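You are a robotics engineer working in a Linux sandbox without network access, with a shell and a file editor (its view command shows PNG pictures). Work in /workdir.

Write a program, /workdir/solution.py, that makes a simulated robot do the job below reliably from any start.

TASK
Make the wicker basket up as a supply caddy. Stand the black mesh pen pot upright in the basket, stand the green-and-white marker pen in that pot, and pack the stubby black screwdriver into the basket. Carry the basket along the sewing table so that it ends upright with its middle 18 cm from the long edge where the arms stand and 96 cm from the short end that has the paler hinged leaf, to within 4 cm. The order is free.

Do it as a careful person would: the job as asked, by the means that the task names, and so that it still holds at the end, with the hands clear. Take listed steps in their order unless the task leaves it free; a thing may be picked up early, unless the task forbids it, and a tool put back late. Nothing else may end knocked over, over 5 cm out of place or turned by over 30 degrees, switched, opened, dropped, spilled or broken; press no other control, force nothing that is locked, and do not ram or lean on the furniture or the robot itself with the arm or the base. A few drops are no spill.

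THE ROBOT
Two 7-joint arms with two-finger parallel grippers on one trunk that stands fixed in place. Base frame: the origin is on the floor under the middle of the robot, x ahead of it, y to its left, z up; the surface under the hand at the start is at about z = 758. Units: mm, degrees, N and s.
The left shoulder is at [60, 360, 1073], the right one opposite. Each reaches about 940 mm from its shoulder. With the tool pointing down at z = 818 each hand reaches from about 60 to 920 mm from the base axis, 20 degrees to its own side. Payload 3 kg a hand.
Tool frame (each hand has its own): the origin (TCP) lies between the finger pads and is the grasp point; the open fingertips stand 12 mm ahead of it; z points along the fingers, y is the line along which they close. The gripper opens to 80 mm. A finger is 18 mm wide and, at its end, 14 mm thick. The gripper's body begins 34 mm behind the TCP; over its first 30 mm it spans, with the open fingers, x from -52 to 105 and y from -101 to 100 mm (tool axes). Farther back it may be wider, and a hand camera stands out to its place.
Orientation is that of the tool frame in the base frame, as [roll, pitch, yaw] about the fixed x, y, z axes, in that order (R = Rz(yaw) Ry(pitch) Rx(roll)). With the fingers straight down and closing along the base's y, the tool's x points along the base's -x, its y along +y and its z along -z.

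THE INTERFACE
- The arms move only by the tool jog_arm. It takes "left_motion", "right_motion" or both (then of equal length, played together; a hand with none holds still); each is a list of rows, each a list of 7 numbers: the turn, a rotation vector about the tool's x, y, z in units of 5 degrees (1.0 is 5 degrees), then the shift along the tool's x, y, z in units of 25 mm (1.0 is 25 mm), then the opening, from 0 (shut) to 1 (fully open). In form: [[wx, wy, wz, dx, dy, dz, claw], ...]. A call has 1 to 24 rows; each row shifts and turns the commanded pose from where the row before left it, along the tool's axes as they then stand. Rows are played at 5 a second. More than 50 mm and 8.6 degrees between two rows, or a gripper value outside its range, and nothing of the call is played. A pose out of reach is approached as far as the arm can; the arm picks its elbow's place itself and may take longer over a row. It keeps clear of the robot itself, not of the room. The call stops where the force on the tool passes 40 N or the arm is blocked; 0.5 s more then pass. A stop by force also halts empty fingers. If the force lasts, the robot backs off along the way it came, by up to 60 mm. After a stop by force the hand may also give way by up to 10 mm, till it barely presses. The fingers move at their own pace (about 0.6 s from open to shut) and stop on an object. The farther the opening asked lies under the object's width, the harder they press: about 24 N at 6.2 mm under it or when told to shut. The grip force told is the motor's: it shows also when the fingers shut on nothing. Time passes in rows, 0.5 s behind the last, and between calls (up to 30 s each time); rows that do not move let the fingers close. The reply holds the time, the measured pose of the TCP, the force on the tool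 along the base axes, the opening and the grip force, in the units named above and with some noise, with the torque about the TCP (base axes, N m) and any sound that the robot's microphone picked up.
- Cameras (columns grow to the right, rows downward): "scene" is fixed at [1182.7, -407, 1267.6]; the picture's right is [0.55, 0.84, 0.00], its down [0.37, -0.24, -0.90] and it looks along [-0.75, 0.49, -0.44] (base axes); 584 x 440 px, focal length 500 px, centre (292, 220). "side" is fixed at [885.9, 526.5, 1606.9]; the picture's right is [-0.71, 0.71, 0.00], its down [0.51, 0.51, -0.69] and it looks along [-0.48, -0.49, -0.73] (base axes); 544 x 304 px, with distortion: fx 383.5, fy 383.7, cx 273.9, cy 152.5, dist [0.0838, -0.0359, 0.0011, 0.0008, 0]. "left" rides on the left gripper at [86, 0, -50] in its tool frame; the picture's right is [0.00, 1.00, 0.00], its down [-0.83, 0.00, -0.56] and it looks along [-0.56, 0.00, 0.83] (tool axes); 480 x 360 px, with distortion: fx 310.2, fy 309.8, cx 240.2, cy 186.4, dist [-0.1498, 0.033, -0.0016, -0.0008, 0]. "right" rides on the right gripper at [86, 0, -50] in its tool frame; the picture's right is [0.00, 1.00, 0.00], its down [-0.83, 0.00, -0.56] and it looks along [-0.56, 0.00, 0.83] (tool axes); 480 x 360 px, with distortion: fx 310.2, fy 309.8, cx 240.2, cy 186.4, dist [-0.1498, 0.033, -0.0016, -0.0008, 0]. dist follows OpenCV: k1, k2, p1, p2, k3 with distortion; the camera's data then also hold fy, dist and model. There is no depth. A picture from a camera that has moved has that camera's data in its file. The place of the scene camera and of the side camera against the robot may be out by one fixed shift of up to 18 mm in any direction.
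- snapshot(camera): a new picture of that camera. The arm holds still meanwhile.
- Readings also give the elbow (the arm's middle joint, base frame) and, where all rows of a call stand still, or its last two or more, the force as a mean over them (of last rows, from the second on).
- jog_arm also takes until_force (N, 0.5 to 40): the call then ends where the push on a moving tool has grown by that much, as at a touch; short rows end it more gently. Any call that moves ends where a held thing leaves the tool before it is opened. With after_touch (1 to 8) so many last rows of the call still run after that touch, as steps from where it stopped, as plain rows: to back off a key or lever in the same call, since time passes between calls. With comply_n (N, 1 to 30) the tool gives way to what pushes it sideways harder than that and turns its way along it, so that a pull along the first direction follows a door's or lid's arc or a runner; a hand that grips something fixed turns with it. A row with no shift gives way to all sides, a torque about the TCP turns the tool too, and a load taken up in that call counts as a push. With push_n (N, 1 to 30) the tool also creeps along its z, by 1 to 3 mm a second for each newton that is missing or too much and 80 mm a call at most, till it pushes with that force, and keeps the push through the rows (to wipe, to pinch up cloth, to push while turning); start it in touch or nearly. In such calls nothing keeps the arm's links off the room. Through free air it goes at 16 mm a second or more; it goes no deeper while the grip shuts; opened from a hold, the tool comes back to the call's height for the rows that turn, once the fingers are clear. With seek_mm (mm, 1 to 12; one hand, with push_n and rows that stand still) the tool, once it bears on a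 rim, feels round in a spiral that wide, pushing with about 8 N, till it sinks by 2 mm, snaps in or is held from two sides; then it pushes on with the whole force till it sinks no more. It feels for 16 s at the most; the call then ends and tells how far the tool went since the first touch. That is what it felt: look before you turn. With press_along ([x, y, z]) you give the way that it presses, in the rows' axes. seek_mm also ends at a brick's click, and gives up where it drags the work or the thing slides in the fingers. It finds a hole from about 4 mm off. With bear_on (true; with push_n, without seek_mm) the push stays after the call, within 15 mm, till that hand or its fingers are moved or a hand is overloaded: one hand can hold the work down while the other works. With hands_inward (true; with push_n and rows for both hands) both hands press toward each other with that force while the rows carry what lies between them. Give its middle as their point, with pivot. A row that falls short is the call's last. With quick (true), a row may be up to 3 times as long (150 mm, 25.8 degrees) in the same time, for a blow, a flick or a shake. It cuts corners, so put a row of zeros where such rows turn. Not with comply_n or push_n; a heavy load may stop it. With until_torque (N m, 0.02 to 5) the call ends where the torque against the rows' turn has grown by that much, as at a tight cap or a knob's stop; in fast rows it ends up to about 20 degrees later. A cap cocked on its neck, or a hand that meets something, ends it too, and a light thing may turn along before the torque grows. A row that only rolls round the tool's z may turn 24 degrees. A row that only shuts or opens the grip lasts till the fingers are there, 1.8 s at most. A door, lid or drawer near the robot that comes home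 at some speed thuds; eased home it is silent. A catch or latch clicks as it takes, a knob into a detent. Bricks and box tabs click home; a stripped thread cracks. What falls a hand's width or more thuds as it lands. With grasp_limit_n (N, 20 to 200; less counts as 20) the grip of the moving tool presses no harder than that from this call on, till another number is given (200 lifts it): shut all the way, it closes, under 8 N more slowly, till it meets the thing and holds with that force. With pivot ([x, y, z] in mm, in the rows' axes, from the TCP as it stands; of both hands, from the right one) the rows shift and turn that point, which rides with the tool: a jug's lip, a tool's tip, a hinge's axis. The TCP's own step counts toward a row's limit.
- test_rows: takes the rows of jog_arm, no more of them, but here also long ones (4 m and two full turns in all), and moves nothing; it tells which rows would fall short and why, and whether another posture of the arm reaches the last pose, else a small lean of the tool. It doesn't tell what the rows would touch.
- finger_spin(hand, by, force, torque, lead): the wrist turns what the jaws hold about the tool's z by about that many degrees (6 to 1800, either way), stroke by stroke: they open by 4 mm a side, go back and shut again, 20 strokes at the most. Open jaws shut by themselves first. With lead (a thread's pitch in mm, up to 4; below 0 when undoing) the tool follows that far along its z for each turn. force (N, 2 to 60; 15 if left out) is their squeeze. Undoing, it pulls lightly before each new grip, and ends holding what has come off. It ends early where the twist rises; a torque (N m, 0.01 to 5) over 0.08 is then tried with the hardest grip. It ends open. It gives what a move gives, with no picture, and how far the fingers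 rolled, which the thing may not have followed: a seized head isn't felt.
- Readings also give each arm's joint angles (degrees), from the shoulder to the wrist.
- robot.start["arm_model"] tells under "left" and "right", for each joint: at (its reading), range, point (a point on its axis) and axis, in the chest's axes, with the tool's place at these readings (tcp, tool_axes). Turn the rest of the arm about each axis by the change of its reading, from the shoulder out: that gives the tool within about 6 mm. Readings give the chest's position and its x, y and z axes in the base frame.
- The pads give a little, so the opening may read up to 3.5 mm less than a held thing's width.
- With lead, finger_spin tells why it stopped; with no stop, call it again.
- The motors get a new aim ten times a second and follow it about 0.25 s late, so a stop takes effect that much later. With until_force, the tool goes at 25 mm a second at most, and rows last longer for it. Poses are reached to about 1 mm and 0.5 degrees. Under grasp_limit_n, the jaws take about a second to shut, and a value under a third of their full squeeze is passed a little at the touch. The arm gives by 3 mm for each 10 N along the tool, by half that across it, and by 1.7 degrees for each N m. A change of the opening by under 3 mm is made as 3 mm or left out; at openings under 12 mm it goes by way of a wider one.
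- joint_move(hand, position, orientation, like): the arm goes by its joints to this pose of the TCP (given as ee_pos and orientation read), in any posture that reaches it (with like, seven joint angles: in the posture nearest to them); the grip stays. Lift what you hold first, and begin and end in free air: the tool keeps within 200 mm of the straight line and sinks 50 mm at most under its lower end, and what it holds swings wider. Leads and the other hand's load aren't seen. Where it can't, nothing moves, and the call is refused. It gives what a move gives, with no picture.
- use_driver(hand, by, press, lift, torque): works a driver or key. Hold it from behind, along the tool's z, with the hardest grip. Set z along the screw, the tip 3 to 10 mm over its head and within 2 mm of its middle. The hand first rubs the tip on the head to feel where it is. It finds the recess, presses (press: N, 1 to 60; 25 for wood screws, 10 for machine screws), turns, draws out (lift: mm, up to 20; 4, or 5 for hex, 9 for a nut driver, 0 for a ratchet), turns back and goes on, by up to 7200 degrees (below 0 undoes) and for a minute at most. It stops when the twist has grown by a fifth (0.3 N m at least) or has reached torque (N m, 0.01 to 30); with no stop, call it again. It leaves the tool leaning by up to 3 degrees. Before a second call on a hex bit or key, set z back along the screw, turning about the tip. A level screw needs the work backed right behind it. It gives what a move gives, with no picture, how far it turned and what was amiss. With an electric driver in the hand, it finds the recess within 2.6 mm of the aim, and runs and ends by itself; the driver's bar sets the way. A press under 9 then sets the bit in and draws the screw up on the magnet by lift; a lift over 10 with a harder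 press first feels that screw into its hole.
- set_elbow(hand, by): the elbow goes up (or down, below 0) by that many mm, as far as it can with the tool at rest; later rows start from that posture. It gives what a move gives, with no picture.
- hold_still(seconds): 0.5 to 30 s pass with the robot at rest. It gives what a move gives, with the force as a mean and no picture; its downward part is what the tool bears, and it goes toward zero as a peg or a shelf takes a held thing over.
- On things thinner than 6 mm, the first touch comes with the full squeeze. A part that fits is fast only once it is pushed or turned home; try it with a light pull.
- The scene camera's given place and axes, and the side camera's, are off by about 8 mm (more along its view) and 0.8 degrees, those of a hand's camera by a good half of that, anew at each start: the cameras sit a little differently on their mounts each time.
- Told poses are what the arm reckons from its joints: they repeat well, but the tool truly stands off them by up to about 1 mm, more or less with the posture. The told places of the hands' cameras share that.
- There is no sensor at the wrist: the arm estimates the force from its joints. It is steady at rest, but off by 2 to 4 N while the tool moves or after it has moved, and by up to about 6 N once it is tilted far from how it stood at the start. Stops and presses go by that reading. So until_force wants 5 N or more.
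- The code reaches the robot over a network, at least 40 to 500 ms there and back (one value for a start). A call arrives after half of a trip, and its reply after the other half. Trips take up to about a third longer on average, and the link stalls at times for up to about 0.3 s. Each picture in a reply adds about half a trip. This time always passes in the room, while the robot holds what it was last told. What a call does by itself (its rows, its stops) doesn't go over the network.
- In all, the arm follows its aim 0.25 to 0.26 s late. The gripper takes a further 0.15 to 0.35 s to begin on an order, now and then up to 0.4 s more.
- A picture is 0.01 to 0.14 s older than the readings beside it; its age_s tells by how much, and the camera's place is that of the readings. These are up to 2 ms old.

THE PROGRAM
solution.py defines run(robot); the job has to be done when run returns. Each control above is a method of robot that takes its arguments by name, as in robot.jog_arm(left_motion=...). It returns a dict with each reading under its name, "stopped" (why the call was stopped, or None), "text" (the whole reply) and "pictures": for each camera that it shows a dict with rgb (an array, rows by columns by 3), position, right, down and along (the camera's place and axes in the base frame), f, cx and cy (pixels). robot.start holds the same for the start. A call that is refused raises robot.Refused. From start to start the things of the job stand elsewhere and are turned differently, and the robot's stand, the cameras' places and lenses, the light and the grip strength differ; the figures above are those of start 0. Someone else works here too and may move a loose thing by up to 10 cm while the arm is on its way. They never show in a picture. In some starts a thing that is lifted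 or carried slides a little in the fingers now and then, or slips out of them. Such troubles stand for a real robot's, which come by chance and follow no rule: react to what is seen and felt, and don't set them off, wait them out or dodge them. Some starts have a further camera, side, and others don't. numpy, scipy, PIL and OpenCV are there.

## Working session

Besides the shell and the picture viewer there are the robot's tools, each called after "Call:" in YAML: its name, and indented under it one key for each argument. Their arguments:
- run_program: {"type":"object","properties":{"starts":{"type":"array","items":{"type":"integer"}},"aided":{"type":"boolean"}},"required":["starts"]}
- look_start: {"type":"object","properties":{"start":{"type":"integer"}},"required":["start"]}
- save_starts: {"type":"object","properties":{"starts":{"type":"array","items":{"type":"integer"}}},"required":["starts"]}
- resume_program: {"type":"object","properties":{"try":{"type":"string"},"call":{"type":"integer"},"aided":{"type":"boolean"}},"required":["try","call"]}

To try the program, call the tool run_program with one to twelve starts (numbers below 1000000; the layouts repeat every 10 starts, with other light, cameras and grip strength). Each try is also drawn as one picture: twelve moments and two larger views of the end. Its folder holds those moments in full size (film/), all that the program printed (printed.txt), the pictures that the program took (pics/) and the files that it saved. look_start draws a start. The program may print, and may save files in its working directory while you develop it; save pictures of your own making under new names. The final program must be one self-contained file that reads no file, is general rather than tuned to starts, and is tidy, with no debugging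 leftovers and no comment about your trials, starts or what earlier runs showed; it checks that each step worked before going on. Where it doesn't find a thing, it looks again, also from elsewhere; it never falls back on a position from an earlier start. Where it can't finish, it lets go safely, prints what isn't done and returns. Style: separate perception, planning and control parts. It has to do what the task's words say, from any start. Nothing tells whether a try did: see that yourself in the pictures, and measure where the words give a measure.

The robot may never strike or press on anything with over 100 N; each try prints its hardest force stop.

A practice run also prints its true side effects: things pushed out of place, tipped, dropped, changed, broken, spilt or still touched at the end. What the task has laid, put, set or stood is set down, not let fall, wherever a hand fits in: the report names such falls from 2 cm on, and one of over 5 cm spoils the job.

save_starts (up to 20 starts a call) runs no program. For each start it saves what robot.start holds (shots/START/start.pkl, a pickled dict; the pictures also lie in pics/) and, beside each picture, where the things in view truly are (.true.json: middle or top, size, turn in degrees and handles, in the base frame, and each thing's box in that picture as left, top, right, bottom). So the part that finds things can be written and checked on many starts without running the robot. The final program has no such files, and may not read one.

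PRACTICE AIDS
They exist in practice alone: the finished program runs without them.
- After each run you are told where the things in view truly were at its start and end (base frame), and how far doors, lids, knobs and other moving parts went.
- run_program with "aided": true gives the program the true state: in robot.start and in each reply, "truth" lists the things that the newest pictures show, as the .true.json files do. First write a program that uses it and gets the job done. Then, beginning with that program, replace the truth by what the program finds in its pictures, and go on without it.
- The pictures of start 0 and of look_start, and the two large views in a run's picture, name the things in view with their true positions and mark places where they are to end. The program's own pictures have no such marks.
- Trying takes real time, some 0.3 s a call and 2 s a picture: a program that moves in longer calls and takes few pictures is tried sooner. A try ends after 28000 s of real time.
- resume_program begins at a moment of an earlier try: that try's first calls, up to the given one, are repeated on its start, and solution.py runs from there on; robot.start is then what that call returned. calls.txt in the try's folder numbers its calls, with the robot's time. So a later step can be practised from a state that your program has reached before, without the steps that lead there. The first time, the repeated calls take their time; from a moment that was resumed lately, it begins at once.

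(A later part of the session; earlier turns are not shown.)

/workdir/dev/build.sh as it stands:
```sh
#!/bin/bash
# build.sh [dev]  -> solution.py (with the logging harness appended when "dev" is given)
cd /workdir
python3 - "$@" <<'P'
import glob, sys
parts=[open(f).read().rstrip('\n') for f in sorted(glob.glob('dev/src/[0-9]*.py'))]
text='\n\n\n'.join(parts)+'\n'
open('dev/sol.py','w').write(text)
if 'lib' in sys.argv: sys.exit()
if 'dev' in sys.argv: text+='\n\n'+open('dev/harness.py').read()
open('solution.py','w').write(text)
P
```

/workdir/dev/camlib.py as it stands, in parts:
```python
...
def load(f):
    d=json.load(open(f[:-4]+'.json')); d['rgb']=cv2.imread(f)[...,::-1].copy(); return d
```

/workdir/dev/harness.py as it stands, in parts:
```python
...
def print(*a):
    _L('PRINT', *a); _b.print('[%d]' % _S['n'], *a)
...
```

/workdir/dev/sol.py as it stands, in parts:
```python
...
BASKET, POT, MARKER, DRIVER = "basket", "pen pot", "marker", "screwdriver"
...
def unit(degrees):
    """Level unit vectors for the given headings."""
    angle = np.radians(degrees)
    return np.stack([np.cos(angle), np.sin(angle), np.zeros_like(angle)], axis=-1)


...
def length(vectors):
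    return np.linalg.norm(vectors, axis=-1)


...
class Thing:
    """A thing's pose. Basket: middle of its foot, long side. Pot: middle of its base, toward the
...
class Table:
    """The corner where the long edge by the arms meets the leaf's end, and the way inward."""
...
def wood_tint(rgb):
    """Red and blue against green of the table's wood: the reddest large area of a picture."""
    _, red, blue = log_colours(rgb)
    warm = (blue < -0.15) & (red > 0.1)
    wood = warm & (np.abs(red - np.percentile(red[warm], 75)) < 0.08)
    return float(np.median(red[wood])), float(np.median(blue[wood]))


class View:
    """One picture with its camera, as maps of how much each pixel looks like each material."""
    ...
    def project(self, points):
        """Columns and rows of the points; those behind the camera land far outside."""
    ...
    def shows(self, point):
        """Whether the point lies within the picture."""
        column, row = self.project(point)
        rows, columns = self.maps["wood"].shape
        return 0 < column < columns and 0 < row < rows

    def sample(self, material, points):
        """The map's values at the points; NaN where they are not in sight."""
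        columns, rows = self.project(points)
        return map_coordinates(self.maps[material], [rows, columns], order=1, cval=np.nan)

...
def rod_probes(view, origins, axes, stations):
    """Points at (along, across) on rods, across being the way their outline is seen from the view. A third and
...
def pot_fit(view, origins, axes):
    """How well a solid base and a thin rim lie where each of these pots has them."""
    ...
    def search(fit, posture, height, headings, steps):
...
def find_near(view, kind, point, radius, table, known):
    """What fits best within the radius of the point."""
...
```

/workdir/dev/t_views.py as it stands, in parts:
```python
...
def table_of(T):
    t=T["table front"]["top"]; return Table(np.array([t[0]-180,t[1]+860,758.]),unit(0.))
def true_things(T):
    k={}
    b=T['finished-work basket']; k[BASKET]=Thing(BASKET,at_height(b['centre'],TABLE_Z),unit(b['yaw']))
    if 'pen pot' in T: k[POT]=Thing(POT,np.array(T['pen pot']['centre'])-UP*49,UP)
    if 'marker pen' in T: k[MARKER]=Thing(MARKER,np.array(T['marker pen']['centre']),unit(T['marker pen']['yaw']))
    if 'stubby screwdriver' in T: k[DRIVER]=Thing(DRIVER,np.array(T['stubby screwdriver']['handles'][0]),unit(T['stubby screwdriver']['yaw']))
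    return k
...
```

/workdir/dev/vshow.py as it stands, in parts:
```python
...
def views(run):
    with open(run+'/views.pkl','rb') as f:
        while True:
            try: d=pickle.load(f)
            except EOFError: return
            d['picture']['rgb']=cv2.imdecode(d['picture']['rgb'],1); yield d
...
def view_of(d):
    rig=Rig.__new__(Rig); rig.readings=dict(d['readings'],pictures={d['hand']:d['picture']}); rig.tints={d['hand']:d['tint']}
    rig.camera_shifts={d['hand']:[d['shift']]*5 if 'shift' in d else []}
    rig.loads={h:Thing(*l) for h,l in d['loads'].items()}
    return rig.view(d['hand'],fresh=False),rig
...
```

```bash
cd /workdir; for r in 015_start16 022_start42 018_start39 021_start24 021_start23; do echo == $r; grep -n "pen pot has left" runs/$r/log.txt | cut -d: -f1 | while read n; do sed -n "$((n-8)),$((n+40))p" runs/$r/log.txt | grep -E " jog left|true|find_thing.*pen pot" | sed -E "s/.*true.*\('pen', ([^)]*)\).*/   pot \1/" | cut -c1-150 | uniq | head -12; echo; done; done
```

```text
== 015_start16
   pot '[560. 559. 832.]', '-111.0', '0'
 65 307.0  jog left 4  [557.4, 595.5, 947.9] [179.9, 0.2, -179.7] F [-0.3, 0.9, -0.1] o 4.3 q7 -30.0 
   pot '[559. 559. 917.]', '-110.0', '1'
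 67 310.6  jog left 20  [604.0, 375.5, 960.7] [179.8, -0.4, 163.9] F [-0.8, 1.6, -1.1] o 0.0 q7 -19.5 STOP stopped in row 11 (left hand): the held thi
   pot '[732. 387. 801.]', '-88.0', '86'
 68 312.3  jog left 1  [604.0, 375.7, 960.4] [180.0, -0.3, 164.0] F [-0.4, 1.4, -0.5] o 43.7 q7 -19.7 
   pot '[733. 386. 798.]', '-85.0', '90'
 70 316.3  jog left 11  [643.6, 121.0, 1093.9] [179.6, -25.8, -150.0] F [0.4, 3.9, 1.4] o 79.7 q7 42.8 
   pot '[733. 386. 798.]', '-85.0', '90'
 71 316.3 find_thing v19 pen pot score 0.20 at [734.7 313.2 798. ] hd -80 el 0 ERR [  1.7 -72.8   0. ] 0 (tilt 90) 0.2s
 73 320.5  jog left 10  [631.0, 360.4, 1004.4] [-180.0, -26.1, -149.9] F [0.8, 1.3, 0.5] o 79.7 q7 19.4 
   pot '[733. 386. 798.]', '-85.0', '90'

== 022_start42
   pot '[536. 446. 807.]', '126.0', '0'
 45  98.4  jog left 1  [537.4, 486.2, 838.6] [-179.9, -0.2, 179.6] F [-0.2, 0.0, 2.7] o 3.9 q7 -16.2 
   pot '[538. 449. 807.]', '130.0', '0'
 46 100.2  jog left 5 uf [536.7, 486.4, 863.2] [179.9, -0.3, -179.9] F [0.2, 0.1, -2.3] o 3.9 q7 -15.1 
   pot '[538. 450. 831.]', '130.0', '1'
 47 102.0  jog left 4  [537.4, 486.0, 948.8] [180.0, 0.2, -179.9] F [-0.2, 1.0, -0.4] o 0.0 q7 -14.9 STOP stopped in row 4 (left hand): the held thing
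   pot '[664. 461. 803.]', '101.0', '84'
 48 103.3  jog left 1  [537.5, 486.1, 948.7] [-179.9, 0.2, -179.9] F [-0.1, 1.1, -0.4] o 29.9 q7 -14.9 
   pot '[668. 461. 798.]', '97.0', '90'
 50 106.3  jog left 6  [581.5, 448.1, 1004.8] [179.9, -26.0, -179.9] F [0.6, -0.8, -0.6] o 79.8 q7 -7.0 
   pot '[668. 461. 798.]', '97.0', '90'
 51 106.3 find_thing v13 pen pot score 0.42 at [667.5 460.5 798. ] hd 7 el 0 ERR [-0.5 -0.5  0. ] 0 (tilt 90) 0.6s

== 018_start39
   pot '[541. 424. 917.]', '111.0', '0'
 46 108.8  jog left 19  [603.0, 143.6, 965.8] [179.6, -0.1, -179.8] F [-0.7, 0.4, 1.4] o 0.0 q7 24.9 
   pot '[617.  50. 806.]', '-168.0', '90'
 47 109.8  jog left 1  [603.0, 143.6, 965.8] [179.6, -0.1, -179.8] F [-0.7, 0.4, 1.4] o 0.0 q7 24.9 
   pot '[617.  50. 806.]', '-168.0', '90'
 48 111.5  jog left 1  [603.0, 143.6, 965.8] [179.6, -0.1, -179.8] F [-0.7, 0.4, 1.5] o 44.1 q7 24.9 
   pot '[617.  50. 806.]', '-168.0', '90'
 50 115.3  jog left 10  [651.1, 42.4, 1095.2] [180.0, -26.3, -135.1] F [-0.5, 1.4, 0.5] o 80.0 q7 65.7 
   pot '[617.  50. 806.]', '-168.0', '90'
 51 115.3 find_thing v13 pen pot score 0.50 at [613.5  51.9 806. ] hd -78 el 0 ERR [-3.5  1.9  0. ] 0 (tilt 90) 1.0s
 53 122.4  jog left 21  [577.3, 259.8, 1111.5] [179.8, 10.2, 100.1] F [0.2, -0.4, -0.1] o 80.0 q7 -77.5 
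   pot '[617.  50. 806.]', '-168.0', '90'

133 294.0  jog left 5 uf [654.4, 98.4, 870.2] [179.8, -0.2, 180.0] F [0.2, 0.3, -1.8] o 4.9 q7 27.0 
   pot '[655.  62. 838.]', '94.0', '1'
134 295.7  jog left 4  [653.8, 98.4, 956.3] [179.9, 0.4, 180.0] F [1.5, 0.8, -1.2] o 4.9 q7 26.3 
   pot '[655.  62. 925.]', '94.0', '1'
136 300.8  jog left 19  [658.6, 389.5, 946.7] [180.0, -0.3, 179.8] F [0.0, 0.2, 1.8] o 0.0 q7 -3.4 STOP stopped in row 17 (left hand): the held thing 
   pot '[762. 445. 800.]', '129.0', '88'
137 302.2  jog left 1  [658.7, 389.5, 946.5] [180.0, -0.3, 179.8] F [0.3, 0.1, 1.9] o 43.8 q7 -3.4 
   pot '[761. 444. 798.]', '131.0', '90'
139 305.5  jog left 8  [696.5, 372.6, 1005.6] [-180.0, -26.2, -150.0] F [-0.3, 0.8, -1.7] o 79.8 q7 22.8 
   pot '[761. 444. 798.]', '131.0', '90'
140 305.5 find_thing v28 pen pot score 0.69 at [760.4 443.4 798. ] hd 40 el 0 ERR [-0.6 -0.6  0. ] 0 (tilt 90) 0.7s
142 309.5  jog left 7  [737.3, 423.3, 968.8] [-179.8, 0.1, -140.1] F [0.0, 1.4, 1.0] o 79.8 q7 31.6 

   pot '[761. 444. 798.]', '128.0', '90'
153 334.1  jog left 6 uf [778.9, 456.5, 837.1] [179.6, 0.2, 39.8] F [-0.5, 1.0, -1.0] o 78.0 q7 -138.7 
   pot '[761. 445. 823.]', '128.0', '90'
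154 335.8  jog left 4  [777.8, 456.0, 921.4] [-179.8, 0.1, 39.8] F [1.0, 1.7, -1.5] o 78.0 q7 -139.4 
   pot '[760. 444. 907.]', '128.0', '90'
156 340.6  jog left 19  [675.2, 493.9, 894.8] [179.3, -70.1, 110.6] F [1.6, 1.1, 0.0] o 0.0 q7 -44.3 STOP stopped in row 16 (left hand): the held thin
   pot '[684. 437. 807.]', '166.0', '0'
157 342.1  jog left 1  [675.4, 493.7, 894.6] [179.2, -70.2, 110.6] F [1.8, 0.2, 0.1] o 43.5 q7 -44.3 
   pot '[684. 437. 807.]', '166.0', '0'
159 345.8  jog left 9  [690.7, 440.9, 1005.8] [179.9, -26.1, 105.2] F [1.8, -0.4, -0.7] o 79.5 q7 -64.2 
   pot '[684. 437. 807.]', '166.0', '0'
160 345.8 find_thing v32 pen pot score 0.88 at [686.3 436.2 807. ] hd 0 el 90 ERR [ 2.3 -0.8  0. ] 0 (tilt 0) 0.2s

   pot '[683. 439. 832.]', '165.0', '1'
170 365.8  jog left 4  [682.1, 475.8, 948.0] [-179.7, 0.1, -180.0] F [0.6, 0.5, -0.6] o 2.9 q7 -13.5 
   pot '[683. 439. 917.]', '165.0', '0'
172 369.3  jog left 18  [641.8, 249.7, 961.1] [179.7, 0.0, -179.9] F [0.3, 1.4, 0.3] o 0.0 q7 10.8 STOP stopped in row 11 (left hand): the held thing 
   pot '[772. 236. 803.]', '89.0', '83'
173 370.9  jog left 1  [641.8, 249.5, 961.1] [179.8, -0.1, -179.9] F [1.1, 2.2, -0.5] o 43.8 q7 10.7 
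   pot '[794. 304. 798.]', '80.0', '90'
175 374.6  jog left 10  [651.8, 43.0, 1094.6] [179.8, -25.7, -135.0] F [-0.3, 1.3, -1.9] o 80.0 q7 63.5 
   pot '[794. 306. 798.]', '80.0', '90'
176 374.6 find_thing v35 pen pot score 0.28 at [755.9 334.2 798. ] hd 109 el 0 ERR [-38.1  28.2   0. ] 0 (tilt 90) 0.2s
178 378.6  jog left 9  [672.9, 242.7, 1004.0] [-179.8, -25.9, -134.9] F [0.2, 0.5, -0.1] o 80.0 q7 43.0 
   pot '[794. 306. 798.]', '80.0', '90'

190 403.9  jog left 11 uf [815.0, 299.2, 812.1] [179.7, 0.2, -9.5] F [-0.3, -0.6, 3.5] o 80.0 q7 -173.6 
   pot '[794. 303. 797.]', '81.0', '91'
191 405.9  jog left 1  [815.0, 299.5, 812.1] [179.7, 0.2, -9.5] F [-0.1, -0.4, 3.4] o 77.1 q7 -173.6 
   pot '[794. 304. 797.]', '82.0', '91'
192 407.8  jog left 5 uf [814.9, 299.9, 836.5] [180.0, -0.2, -9.5] F [-0.6, 0.2, -2.6] o 77.1 q7 -173.4 
   pot '[794. 304. 822.]', '81.0', '90'
193 409.7  jog left 4  [814.9, 299.2, 922.5] [179.9, 0.0, -9.1] F [1.8, 1.0, 0.0] o 2.6 q7 -174.2 STOP stopped in row 4 (left hand): the held thing le
   pot '[856. 330. 798.]', '-96.0', '90'
194 411.3  jog left 1  [814.6, 299.4, 922.6] [179.9, 0.1, -9.1] F [2.6, 0.7, 0.3] o 43.5 q7 -174.1 
   pot '[857. 341. 798.]', '-96.0', '90'
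196 414.8  jog left 8  [702.2, 299.2, 1004.6] [179.9, -26.1, 15.0] F [0.3, -1.2, 0.4] o 79.5 q7 -134.2 
   pot '[857. 341. 798.]', '-96.0', '90'

== 021_start24
   pot '[692. 452. 807.]', '-61.0', '0'
 83 179.1  jog left 6 uf [691.6, 488.1, 862.4] [179.9, 0.2, -179.9] F [-1.0, 2.3, -2.8] o 5.3 q7 -15.9 
   pot '[692. 451. 832.]', '-61.0', '1'
 84 180.6  jog left 4  [692.6, 488.7, 948.1] [-180.0, -0.3, 179.5] F [-1.6, 0.5, -2.5] o 5.0 q7 -15.1 
   pot '[692. 451. 918.]', '-62.0', '1'
 86 182.8  jog left 13  [688.2, 463.0, 978.8] [179.9, -0.2, 179.6] F [-3.1, -0.5, 0.4] o 0.0 q7 -12.2 STOP stopped in row 4 (left hand): the held thin
   pot '[775. 349. 798.]', '-134.0', '90'
 87 184.1  jog left 1  [688.1, 463.2, 978.9] [179.9, -0.2, 179.6] F [-3.1, -0.2, 0.3] o 30.0 q7 -12.2 
   pot '[775. 349. 798.]', '-134.0', '90'
 89 187.8  jog left 10  [672.2, 199.8, 1095.6] [179.9, -26.0, -135.1] F [-2.9, 0.3, -2.0] o 79.9 q7 49.5 
   pot '[775. 349. 798.]', '-134.0', '90'
 90 187.8 find_thing v21 pen pot score 0.49 at [783.1 356.6 798. ] hd -48 el 0 ERR [8.1 7.6 0. ] 0 (tilt 90) 0.5s

== 021_start23
   pot '[667. 376. 832.]', '105.0', '0'
 38  82.5  jog left 4  [666.4, 412.0, 947.5] [180.0, 0.1, -179.8] F [-1.5, -1.2, -2.3] o 2.8 q7 -7.0 
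   pot '[667. 375. 917.]', '105.0', '0'
 40  86.7  jog left 11  [663.1, 295.7, 977.5] [179.9, -0.2, 179.9] F [-0.2, -1.5, 0.4] o 0.0 q7 5.1 
   pot '[665. 357. 798.]', '179.0', '90'
 41  87.6  jog left 1  [663.1, 295.7, 977.5] [179.9, -0.2, 179.9] F [-0.2, -1.5, 0.5] o 0.0 q7 5.1 
   pot '[665. 357. 798.]', '179.0', '90'
 42  88.9  jog left 1  [663.1, 295.7, 977.5] [179.9, -0.2, 179.9] F [-0.4, -1.4, 0.6] o 30.1 q7 5.1 
   pot '[665. 357. 798.]', '179.0', '90'
 44  92.5  jog left 10  [687.0, 146.3, 1096.3] [-179.6, -26.1, -135.1] F [-1.6, -0.9, -2.0] o 80.1 q7 54.6 
   pot '[665. 357. 798.]', '179.0', '90'
 45  92.5 find_thing v11 pen pot score 0.34 at [657.9 371.3 798. ] hd 98 el 0 ERR [-7.1 14.3  0. ] 0 (tilt 90) 0.4s

   pot '[663. 356. 800.]', '168.0', '88'
 70 140.2  jog left 5 uf [626.4, 415.1, 813.7] [179.8, -62.9, -89.8] F [-2.7, 0.9, -0.2] o 4.9 q7 30.3 
   pot '[664. 378. 812.]', '168.0', '88'
 71 141.7  jog left 4  [628.2, 490.3, 851.4] [179.8, -63.0, -89.8] F [-0.7, 0.1, -3.2] o 4.9 q7 32.7 
   pot '[665. 454. 850.]', '168.0', '88'
 73 144.2  jog left 21  [629.9, 504.1, 866.5] [-179.5, -37.8, -115.3] F [-3.0, 0.5, -0.3] o 0.0 q7 25.9 STOP stopped in row 7 (left hand): the held th
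   pot '[651. 378. 809.]', '105.0', '3'
 74 145.5  jog left 1  [629.8, 504.1, 866.6] [-179.5, -37.8, -115.2] F [-2.3, 0.1, 0.3] o 30.1 q7 26.0 
   pot '[645. 377. 807.]', '101.0', '0'
 75 146.8  jog left 3  [629.4, 504.2, 893.3] [-179.5, -37.7, -115.2] F [-2.0, 1.5, -0.5] o 30.1 q7 27.2 
   pot '[645. 377. 807.]', '101.0', '0'
 77 149.7  jog left 6  [655.0, 454.9, 1005.8] [179.7, -26.0, -119.9] F [-1.3, -1.4, -1.6] o 80.1 q7 35.7 
```

```bash
cd /workdir/runs/024_start1007/pics; ls *.png | sed -n 28,50p | tr '\n' ' '; python3 -c "
from PIL import Image
import glob
fs=sorted(glob.glob('*_right.png')); fs=[f for f in fs if 107<=int(f[:3])<=150][:9]
print(fs)
im=Image.new('RGB',(1440,1080))
for i,f in enumerate(fs): im.paste(Image.open(f),(480*(i%3),360*(i//3)))
im.save('/workdir/dev/m.png')"
```

```text
103_left.png 104_right.png 107_right.png 111_right.png 114_right.png 118_right.png 121_right.png 124_right.png 128_left.png 129_right.png 133_right.png 136_right.png 140_right.png 144_right.png 147_right.png 152_right.png 155_right.png 159_right.png 163_right.png 166_right.png 170_right.png 174_right.png 177_right.png ['107_right.png', '111_right.png', '114_right.png', '118_right.png', '121_right.png', '124_right.png', '129_right.png', '133_right.png', '136_right.png']
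```

View /workdir/dev/m.png

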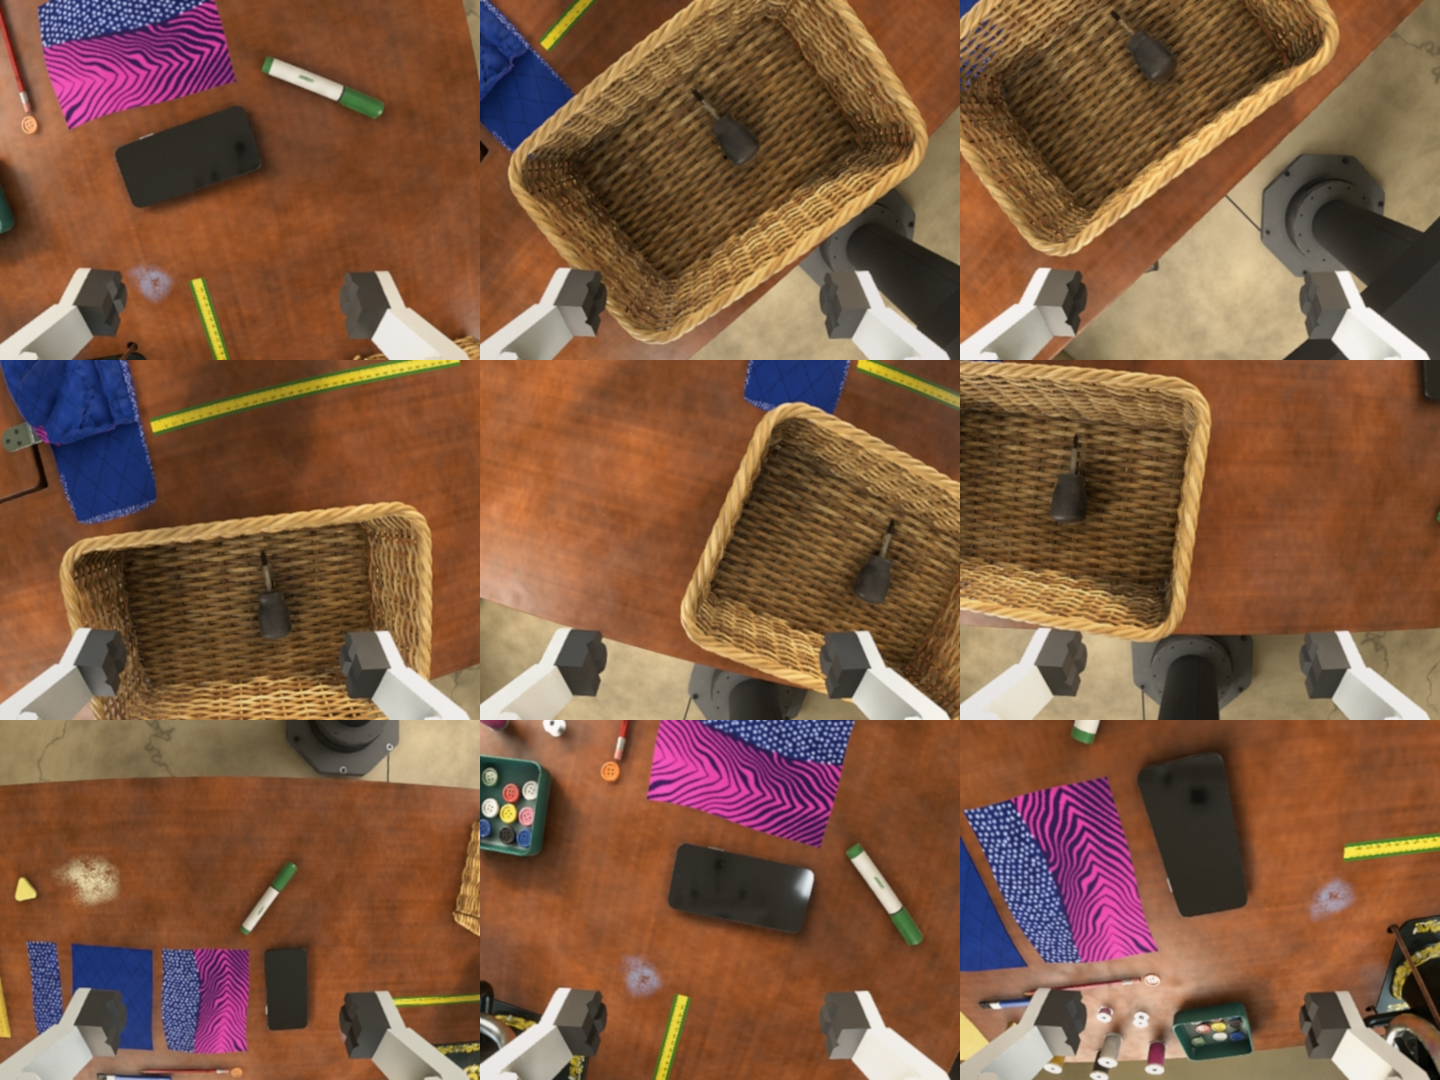

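```bash
cd /workdir/dev; cat mk_potset.py t_potset.py; ls -la *.pkl; cat ../runs/024_start1007/pics/133_right.json | head -c 900; cat t_views.py
```

```text
from t_views import *
import random
random.seed(1); S=[]
for run in sorted(glob.glob('/workdir/runs/0[12]*')):
    try: V=list(views(run))
    except Exception as e: continue
    for d in V:
        T=d['truth']
        if 'shift' not in d or 'pen pot' not in T or 'finished-work basket' not in T or 'table front' not in T or d['loads']: continue
        p=T['pen pot']; c=np.array(p['centre'],float); k=true_things(T); ground=support_height(c,k[BASKET])
        lying=c[2]<ground+44
        if c[2]>ground+52: continue
        v,_=view_of(d); col,row=v.project(c); dist=length(c-v.position)
        d.update(c=c,lying=lying,tab=table_of(T),k={BASKET:k[BASKET]},name=run[14:].replace('start','')+':%d'%d['id'],dist=dist)
        seen=40<col<440 and 30<row<320 and np.isfinite(v.sample('wood',c[None])[0]) and (not behind_wall(v,c[None],k[BASKET])[0]) and dist<520
        if seen and (lying or random.random()<0.2): S.append(('true',d))
        if d['caller'] in('look_at','surveys','<listcomp>') and random.random()<0.15: S.append(('false',d))
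print(sum(a=='true' and d['lying'] for a,d in S),sum(a=='true' and not d['lying'] for a,d in S),sum(a=='false' for a,d in S))
pickle.dump(S,open('/workdir/dev/potset.pkl','wb'))
from t_views import *
import sol, importlib
from multiprocessing import Pool
S=pickle.load(open('/workdir/dev/potset.pkl','rb'))
def one(i):
    a,d=S[i]; v,_=view_of(d); c=d['c']
    if a=='true':
        f=find_near(v,POT,c,70,d['tab'],d['k']); return a,d['lying'],d['name'],f.score,f.upright,length((f.origin+49*f.axis-c)),heading_of(f.axis)
    spots=d['tab'].spots(9); f=find_resting(v,POT,spots[length((spots-c)[:,:2])>130],d['k'][BASKET]); return a,d['lying'],d['name'],f.score,f.upright,f.origin[:2],0
if __name__=='__main__':
    R=Pool(2).map(one,range(len(S)),chunksize=4)
    np.set_printoptions(precision=2)
    for lying in (False,True):
        r=sorted([x for x in R if x[0]=='true' and x[1]==lying],key=lambda x:x[3]); print('lying' if lying else 'upright',len(r),np.percentile([x[3] for x in r],[0,10,25,50,90]),'err',np.percentile([x[5] for x in r],[50,90,100]))
        for x in r[:10]+[x for x in r[10:] if x[5]>8 or x[4]==lying]: print('   ',x[2],'%.2f'%x[3],x[4],'%.0f'%x[5])

    for x in sorted([x for x in R if x[0]=='false'],key=lambda x:-x[3])[:6]: print('false',x[2],'%.2f'%x[3],x[4],x[5].round())
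    bad=[(x[2],int(x[6]),S[i][1]['truth']['pen pot']['yaw'],round(x[3],2)) for i,x in enumerate(R) if x[0]=='true' and x[1]]
    pickle.dump(R,open('/tmp/R.pkl','wb'))
    print('42:',[round(x[3],2) for x in R if x[0]=='true' and x[2].startswith('022_42') and x[1]])
    flips={}
    for i,x in enumerate(R):
        if x[0]=='true' and x[1]: flips.setdefault((x[2].split(':')[0],round(S[i][1]['truth']['pen pot']['yaw']/10)),[]).append(int(abs(wrapped(x[6]-S[i][1]['truth']['pen pot']['yaw']+90))>90))
    print({k:''.join(map(str,v)) for k,v in flips.items()})
-rw-r--r-- 1 agent agent 177063363 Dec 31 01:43 potset.pkl
{"position": [816.1, -335.6, 1087.7], "right": [-0.9652, -0.2614, 0.0037], "down": [-0.258, 0.9548, 0.1478], "along": [-0.0422, 0.1418, -0.989], "f": 310.2, "cx": 240.2, "cy": 186.4, "fy": 309.8, "dist": [-0.1498, 0.033, -0.0016, -0.0008, 0], "model": "radial", "age_s": 0.111}import sys, glob
sys.path.insert(0,'/workdir/dev')
from vshow import *
from t_draw import draw
np.set_printoptions(precision=1,suppress=True,linewidth=160)
def table_of(T):
    t=T["table front"]["top"]; return Table(np.array([t[0]-180,t[1]+860,758.]),unit(0.))
def true_things(T):
    k={}
    b=T['finished-work basket']; k[BASKET]=Thing(BASKET,at_height(b['centre'],TABLE_Z),unit(b['yaw']))
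    if 'pen pot' in T: k[POT]=Thing(POT,np.array(T['pen pot']['centre'])-UP*49,UP)
    if 'marker pen' in T: k[MARKER]=Thing(MARKER,np.array(T['marker pen']['centre']),unit(T['marker pen']['yaw']))
    if 'stubby screwdriver' in T: k[DRIVER]=Thing(DRIVER,np.array(T['stubby screwdriver']['handles'][0]),unit(T['stubby screwdriver']['yaw']))
    return k
if __name__=='__main__':
    kind={'b':BASKET,'p':POT,'m':MARKER,'d':DRIVER}[sys.argv[1]]; maps=sys.argv[2].split(',') if sys.argv[2]!='-' else []; out=[]
    for a in sys.argv[3:]:
        run,ids=a.split(':'); ids=[int(i) for i in ids.split(',')] if ids else None; run=glob.glob('/workdir/runs/'+run)[0]
        for d in views(run):
            if ids and d['id'] not in ids: continue
            v,rig=view_of(d); k=true_things(d['truth']); f=find_near(v,kind,k[kind].origin,130,table_of(d["truth"]),k); e=f.origin-k[kind].origin
            print(run[-8:],d['id'],d['caller'],'%.2f'%f.score,e,'along %.1f'%(e@k[kind].axis),'hd %.0f'%wrapped(heading_of(f.axis)-heading_of(k[kind].axis)))
            im=d['picture']['rgb'].copy(); draw(im,v,f); out.append((f"{run.split('start')[-1]} v{d['id']}",im[...,::-1]))
            for m in maps: out.append((m,np.repeat((np.nan_to_num(v.maps[m],nan=0.3)*255).astype(np.uint8)[...,None],3,2)))
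    cv2.imwrite('/workdir/dev/m.png',sheet(out,4,480,360))
```

```bash
cd /workdir/dev; cat > t_phone.py <<'E'
from t_views import *
import random
from multiprocessing import Pool
S=[s for s in pickle.load(open('/workdir/dev/potset.pkl','rb')) if s[0]=='true' and s[1]['lying']]
random.seed(2)
for run in sorted(glob.glob('/workdir/runs/02[23]*')+glob.glob('/workdir/runs/01[79]*')):
    for d in views(run):
        T=d['truth']
        if 'table front' not in T or d['loads'] or random.random()<0.6: continue
        c=np.array(T['table front']['top'],float)+[175,-255,4]; v,_=view_of(d); col,row=v.project(c)
        if 40<col<440 and 30<row<320 and np.isfinite(v.sample('wood',c[None])[0]) and length(c-v.position)<560:
            d.update(c=c,tab=table_of(T),k={BASKET:true_things(T)[BASKET]},name=run[14:]+':%d'%d['id']); S.append(('phone',d))
for n in (133,136,107):
    pass
def one(i):
    a,d=S[i]; v,_=view_of(d); f=find_near(v,POT,d['c'],70,d['tab'],d['k'])
    pts=rod_probes(v,f.origin[None],f.axis[None],[(al,ac) for al in range(15,90,8) for ac in (-18,-9,0,9,18)])
    m=v.sample('mesh',pts)[0]; b=v.sample('black',pts)[0]
    return a,d['name'],f.score,f.upright,np.nanmean(m),np.nanmean(b),np.nanpercentile(m,25)
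if __name__=='__main__':
    R=Pool(2).map(one,range(len(S)),chunksize=4); np.set_printoptions(precision=2)
    for a in ('true','phone'):
        r=[x for x in R if x[0]==a and not x[3] and x[2]>0.25]; print(a,len(r),'of',sum(x[0]==a for x in R))
        for j,n in ((2,'score'),(4,'mesh'),(5,'black'),(6,'mesh25')): print('  ',n,np.nanpercentile([x[j] for x in r],[0,5,25,50,75,95,100]))
    for x in sorted([x for x in R if x[0]=='phone'],key=lambda x:-x[2])[:12]: print(x[1],x[3],np.array([x[2],*x[4:]]))
    for x in sorted([x for x in R if x[0]=='true'],key=lambda x:-x[6])[:8]: print(x[1],x[3],np.array([x[2],*x[4:]]))
E
./build.sh lib; time python3 t_phone.py 2>&1 | grep -v Warn
```

```text
true 135 of 135
   score [0.4  0.5  0.62 0.7  0.76 0.84 0.88]
   mesh [0.36 0.42 0.51 0.54 0.58 0.62 0.67]
   black [0.54 0.7  0.78 0.83 0.89 0.96 0.99]
   mesh25 [0.01 0.31 0.36 0.42 0.47 0.56 0.65]
phone 36 of 45
   score [0.27 0.29 0.33 0.35 0.38 0.44 0.5 ]
   mesh [0.34 0.41 0.55 0.6  0.63 0.71 0.73]
   black [0.53 0.7  0.91 0.99 1.   1.   1.  ]
   mesh25 [0.16 0.29 0.54 0.58 0.62 0.69 0.71]
017_start28:8 False [0.5  0.59 0.96 0.58]
017_start23:25 False [0.49 0.56 0.97 0.55]
017_start23:22 True [0.48 0.33 0.58 0.  ]
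017_start23:19 True [0.43 0.31 0.54 0.  ]
019_start36:4 False [0.42 0.71 0.99 0.69]
023_start55:4 False [0.42 0.61 1.   0.59]
022_start42:18 False [0.41 0.73 1.   0.71]
019_start32:4 False [0.4  0.61 1.   0.59]
023_start57:24 False [0.39 0.57 1.   0.56]
017_start29:4 False [0.39 0.58 0.99 0.56]
019_start31:4 False [0.38 0.54 0.97 0.53]
022_start42:23 False [0.38 0.69 1.   0.68]
021_24:28 False [0.73 0.67 0.97 0.65]
022_42:21 False [0.58 0.61 0.96 0.58]
022_42:17 False [0.57 0.62 0.99 0.58]
022_42:33 False [0.57 0.62 0.99 0.57]
022_42:13 False [0.51 0.62 0.98 0.57]
021_24:48 False [0.6  0.6  0.86 0.56]
022_42:22 False [0.56 0.61 0.95 0.56]
022_42:16 False [0.5  0.63 0.96 0.55]
real	1m42.734s
user	2m59.047s
sys	0m17.417s
```

```bash
cd /workdir/dev; cat > /tmp/t.py <<'E'
import sys, glob, json; sys.path.insert(0,'/workdir/dev')
from sol import *
from PIL import Image
np.set_printoptions(precision=2, suppress=True)
R='/workdir/runs/024_start1007/pics/'
def pic(n):
    p=json.load(open(R+n+'.json')); p['rgb']=np.array(Image.open(R+n+'.png').convert('RGB')); return p
tint=wood_tint(pic('000_right')['rgb']); tab=Table(np.array([430,800,758.]),unit(0.)); k={BASKET:Thing(BASKET,np.array([590,130,758.]),unit(-98.))}
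c=np.array([785,-315,762.])
for f in sorted(glob.glob(R+'*right.json')):
    n=f[len(R):-5]; v=View(pic(n),tint)
    if int(n[:3])>80 and v.shows(c):
        t=find_near(v,POT,c,100,tab,k); O,A=t.origin[None],t.axis[None]
        print(n,'%.2f'%t.score,t.upright,t.origin+49*t.axis,'potfit',pot_fit(v,O,A),v.position)
E
python3 /tmp/t.py
```

```text
085_right 0.42 False [ 762.29 -322.67  798.  ] potfit [0.18] [ 559.8 -399.4 1250.2]
089_right 0.40 False [ 797.43 -316.95  798.  ] potfit [0.19] [ 815.2 -334.3 1087.1]
093_right 0.48 False [ 764.49 -314.07  798.  ] potfit [0.29] [ 678.6 -301.4 1019.3]
096_right 0.38 False [ 764.61 -352.28  798.  ] potfit [0.24] [ 539.3 -676.9 1251. ]
100_right 0.38 True [ 750.5 -315.   807. ] potfit [0.38] [ 713.1 -346.8 1088.4]
104_right 0.35 False [ 802.72 -324.89  798.  ] potfit [0.1] [ 557.  -119.3 1249.1]
107_right 0.36 True [ 756. -328.  807.] potfit [0.36] [ 727.1 -313.8 1088.3]
129_right 0.43 False [ 761.92 -323.1   798.  ] potfit [0.18] [ 558.2 -397.3 1252. ]
133_right 0.42 False [ 797.51 -316.93  798.  ] potfit [0.2] [ 816.1 -335.6 1087.7]
136_right 0.48 False [ 764.65 -314.02  798.  ] potfit [0.28] [ 678.7 -298.9 1018.3]
140_right 0.38 False [ 761.74 -325.3   798.  ] potfit [0.22] [ 681.6 -299.7  968.5]
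144_right 0.41 False [ 796.69 -315.73  798.  ] potfit [0.17] [ 812.7 -331.  1087.8]
147_right 0.47 False [ 764.42 -313.6   798.  ] potfit [0.28] [ 678.4 -293.9 1018.1]
152_right 0.39 False [ 761.92 -325.9   798.  ] potfit [0.22] [ 683.5 -299.4  968.3]
155_right 0.41 False [ 797.79 -315.67  798.  ] potfit [0.17] [ 813.5 -329.7 1088.7]
159_right 0.48 False [ 764.99 -313.57  798.  ] potfit [0.29] [ 680.7 -290.9 1018.2]
163_right 0.39 False [ 762.29 -327.33  798.  ] potfit [0.22] [ 682.8 -299.7  968.9]
166_right 0.41 False [ 796.74 -315.2   798.  ] potfit [0.18] [ 812.3 -328.6 1088.1]
170_right 0.48 False [ 764.42 -314.1   798.  ] potfit [0.28] [ 680.1 -291.4 1019.1]
174_right 0.37 False [ 762.74 -325.8   798.  ] potfit [0.22] [ 682.6 -300.   967.6]
177_right 0.41 False [ 796.29 -315.67  798.  ] potfit [0.17] [ 812.1 -329.1 1087.9]
181_right 0.47 False [ 764.35 -313.63  798.  ] potfit [0.28] [ 679.6 -290.4 1019.2]
185_right 0.38 False [ 763.15 -326.98  798.  ] potfit [0.22] [ 683.5 -299.1  968. ]
188_right 0.42 False [ 798.69 -315.23  798.  ] potfit [0.18] [ 814.8 -329.9 1087.4]
192_right 0.49 False [ 764.49 -314.07  798.  ] potfit [0.29] [ 677.4 -302.  1019.4]
197_right 0.36 False [ 665.66 -263.69  798.  ] potfit [0.2] [ 629.7 -247.5  950.9]
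202_right 0.42 False [ 797.31 -314.77  798.  ] potfit [0.22] [ 819.9 -326.1 1088.8]
205_right 0.47 True [ 811.5 -305.5  807. ] potfit [0.47] [ 823.5 -326.9 1187.5]
208_right 0.43 False [ 761.29 -323.67  798.  ] potfit [0.17] [ 559.6 -400.8 1249.3]
212_right 0.41 False [ 797.01 -316.43  798.  ] potfit [0.19] [ 815.3 -333.6 1087.8]
215_right 0.49 False [ 764.49 -314.57  798.  ] potfit [0.3] [ 678.2 -300.9 1019.3]
219_right 0.40 False [ 761.85 -326.37  798.  ] potfit [0.23] [ 682.6 -307.2  968.7]
221_right 0.39 False [ 762.02 -299.23  798.  ] potfit [0.24] [ 681.  -325.1  907.8]
226_right 0.40 False [ 795.26 -315.01  798.  ] potfit [0.17] [ 812.4 -333.8 1088. ]
229_right 0.48 False [ 764.85 -314.13  798.  ] potfit [0.28] [ 679.6 -295.  1018.9]
233_right 0.40 False [ 761.92 -326.9   798.  ] potfit [0.22] [ 683.7 -300.6  967.8]
237_right 0.41 False [ 797.24 -315.7   798.  ] potfit [0.17] [ 812.8 -330.1 1088.3]
240_right 0.47 False [ 764.85 -314.13  798.  ] potfit [0.28] [ 680.7 -291.5 1019.2]
243_right 0.34 False [ 758.55 -305.36  798.  ] potfit [0.25] [ 643.  -208.8 1197.5]
250_right 0.27 True [ 676. -280.  807.] potfit [0.27] [ 486.5  -19.4 1039.3]
268_right 0.34 True [ 757. -412.  807.] potfit [0.34] [ 593.6 -143.7 1177.6]
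```

```bash
cd /workdir; grep -h "find_thing.*pen pot" runs/02[23]*/log.txt runs/01[79]*/log.txt | python3 -c "
import sys,re,numpy as np
np.set_printoptions(precision=2,suppress=True)
R=[]
for l in sys.stdin:
    m=re.search(r'score (\S+) at .* el (\S+) ERR \[([^\]]*)\]',l)
    if m: R.append((float(m.group(1)),float(m.group(2)),np.linalg.norm([float(x) for x in m.group(3).split()]),int(l.split()[0])))
R=np.array(R)
for name,s in (('up true survey',(R[:,1]>45)&(R[:,2]<20)&(R[:,3]<6)),('up true later',(R[:,1]>45)&(R[:,2]<20)&(R[:,3]>=6)),('lying true',(R[:,1]<45)&(R[:,2]<20)),('false up',(R[:,1]>45)&(R[:,2]>=40)),('false lying',(R[:,1]<45)&(R[:,2]>=40))):
    print(name,s.sum(),np.percentile(R[s,0],[0,2,5,10,25,50,75,95,100]))
"
```

```text
up true survey 74 [0.44 0.61 0.69 0.77 0.82 0.85 0.87 0.9  0.93]
up true later 262 [0.42 0.58 0.6  0.63 0.68 0.73 0.82 0.88 0.91]
lying true 8 [0.35 0.35 0.35 0.36 0.39 0.41 0.44 0.52 0.52]
false up 22 [0.25 0.25 0.26 0.26 0.27 0.29 0.35 0.39 0.39]
false lying 92 [0.2  0.2  0.23 0.25 0.27 0.31 0.38 0.41 0.47]
```

```bash
cd /workdir; for r in runs/018_start3[0-9] runs/02[01]_start* runs/023_start55; do n=$(grep -n "marker has left" $r/log.txt | tail -1 | cut -d: -f1); [ -z "$n" ] && continue; echo "$r $(sed -n "${n}p" $r/log.txt | cut -c1-12) $(grep -h PRINT $r/log.txt | tail -1 | cut -c17-70)"; sed -n "$n,$((n+25))p" $r/log.txt | grep "   true" | tail -1 | python3 -c "
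import sys,ast,numpy as np
l=sys.stdin.read(); T={k:(np.array([float(x) for x in p.strip('[]').split()]),float(y),t) for k,p,y,t in ast.literal_eval(l[l.index('['):])}
b,h,_=T['bas']; a=np.radians(h); R=np.array([[np.cos(a),np.sin(a)],[-np.sin(a),np.cos(a)]])
print('    ',{k:((R@(p-b)[:2]).round().tolist(),p[2]-758,round((y-h+90)%180-90)) for k,(p,y,t) in T.items() if k!='bas'})"; done
```

```text
runs/018_start36 118 245.8 PR Not done: stand the marker in the pot.
     {'pen': ([-29.0, -9.0], np.float64(57.0), -87), 'mar': ([80.0, -21.0], np.float64(16.0), -74), 'scr': ([31.0, 240.0], np.float64(16.0), 13)}
runs/018_start37  72 156.0 PR Not done: stand the marker in the pot.
     {'pen': ([-62.0, -15.0], np.float64(57.0), -81), 'mar': ([-2.0, -54.0], np.float64(18.0), 18), 'scr': ([24.0, -7.0], np.float64(24.0), 89)}
runs/018_start39 118 264.7 PR Not done: stand the marker in the pot.
     {'pen': ([38.0, -38.0], np.float64(57.0), -9), 'mar': ([-68.0, 4.0], np.float64(17.0), 89), 'scr': ([-32.0, -6.0], np.float64(24.0), 87)}
runs/021_start20  94 191.5 PR Not done: stand the marker in the pot.
     {'pen': ([-54.0, -5.0], np.float64(57.0), -31), 'mar': ([99.0, -19.0], np.float64(17.0), -62), 'scr': ([26.0, -4.0], np.float64(24.0), -87)}
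runs/021_start23 117 224.4 PR Done: the caddy is made up and stands at its place.
     {'pen': ([-2.0, -3.0], np.float64(57.0), 11), 'mar': ([210.0, 101.0], np.float64(9.0), 58), 'scr': ([81.0, -39.0], np.float64(24.0), 84)}
runs/021_start25 111 202.9 PR Not done: stand the marker in the pot.
     {'pen': ([57.0, -2.0], np.float64(57.0), 17), 'mar': ([-49.0, -74.0], np.float64(17.0), -6), 'scr': ([-24.0, -3.0], np.float64(24.0), -90)}
runs/023_start55  85 164.1 PR Not done: stand the marker in the pot.
     {'pen': ([60.0, 1.0], np.float64(57.0), 17), 'mar': ([-2.0, -77.0], np.float64(16.0), 3), 'scr': ([-23.0, 3.0], np.float64(24.0), -90)}
```

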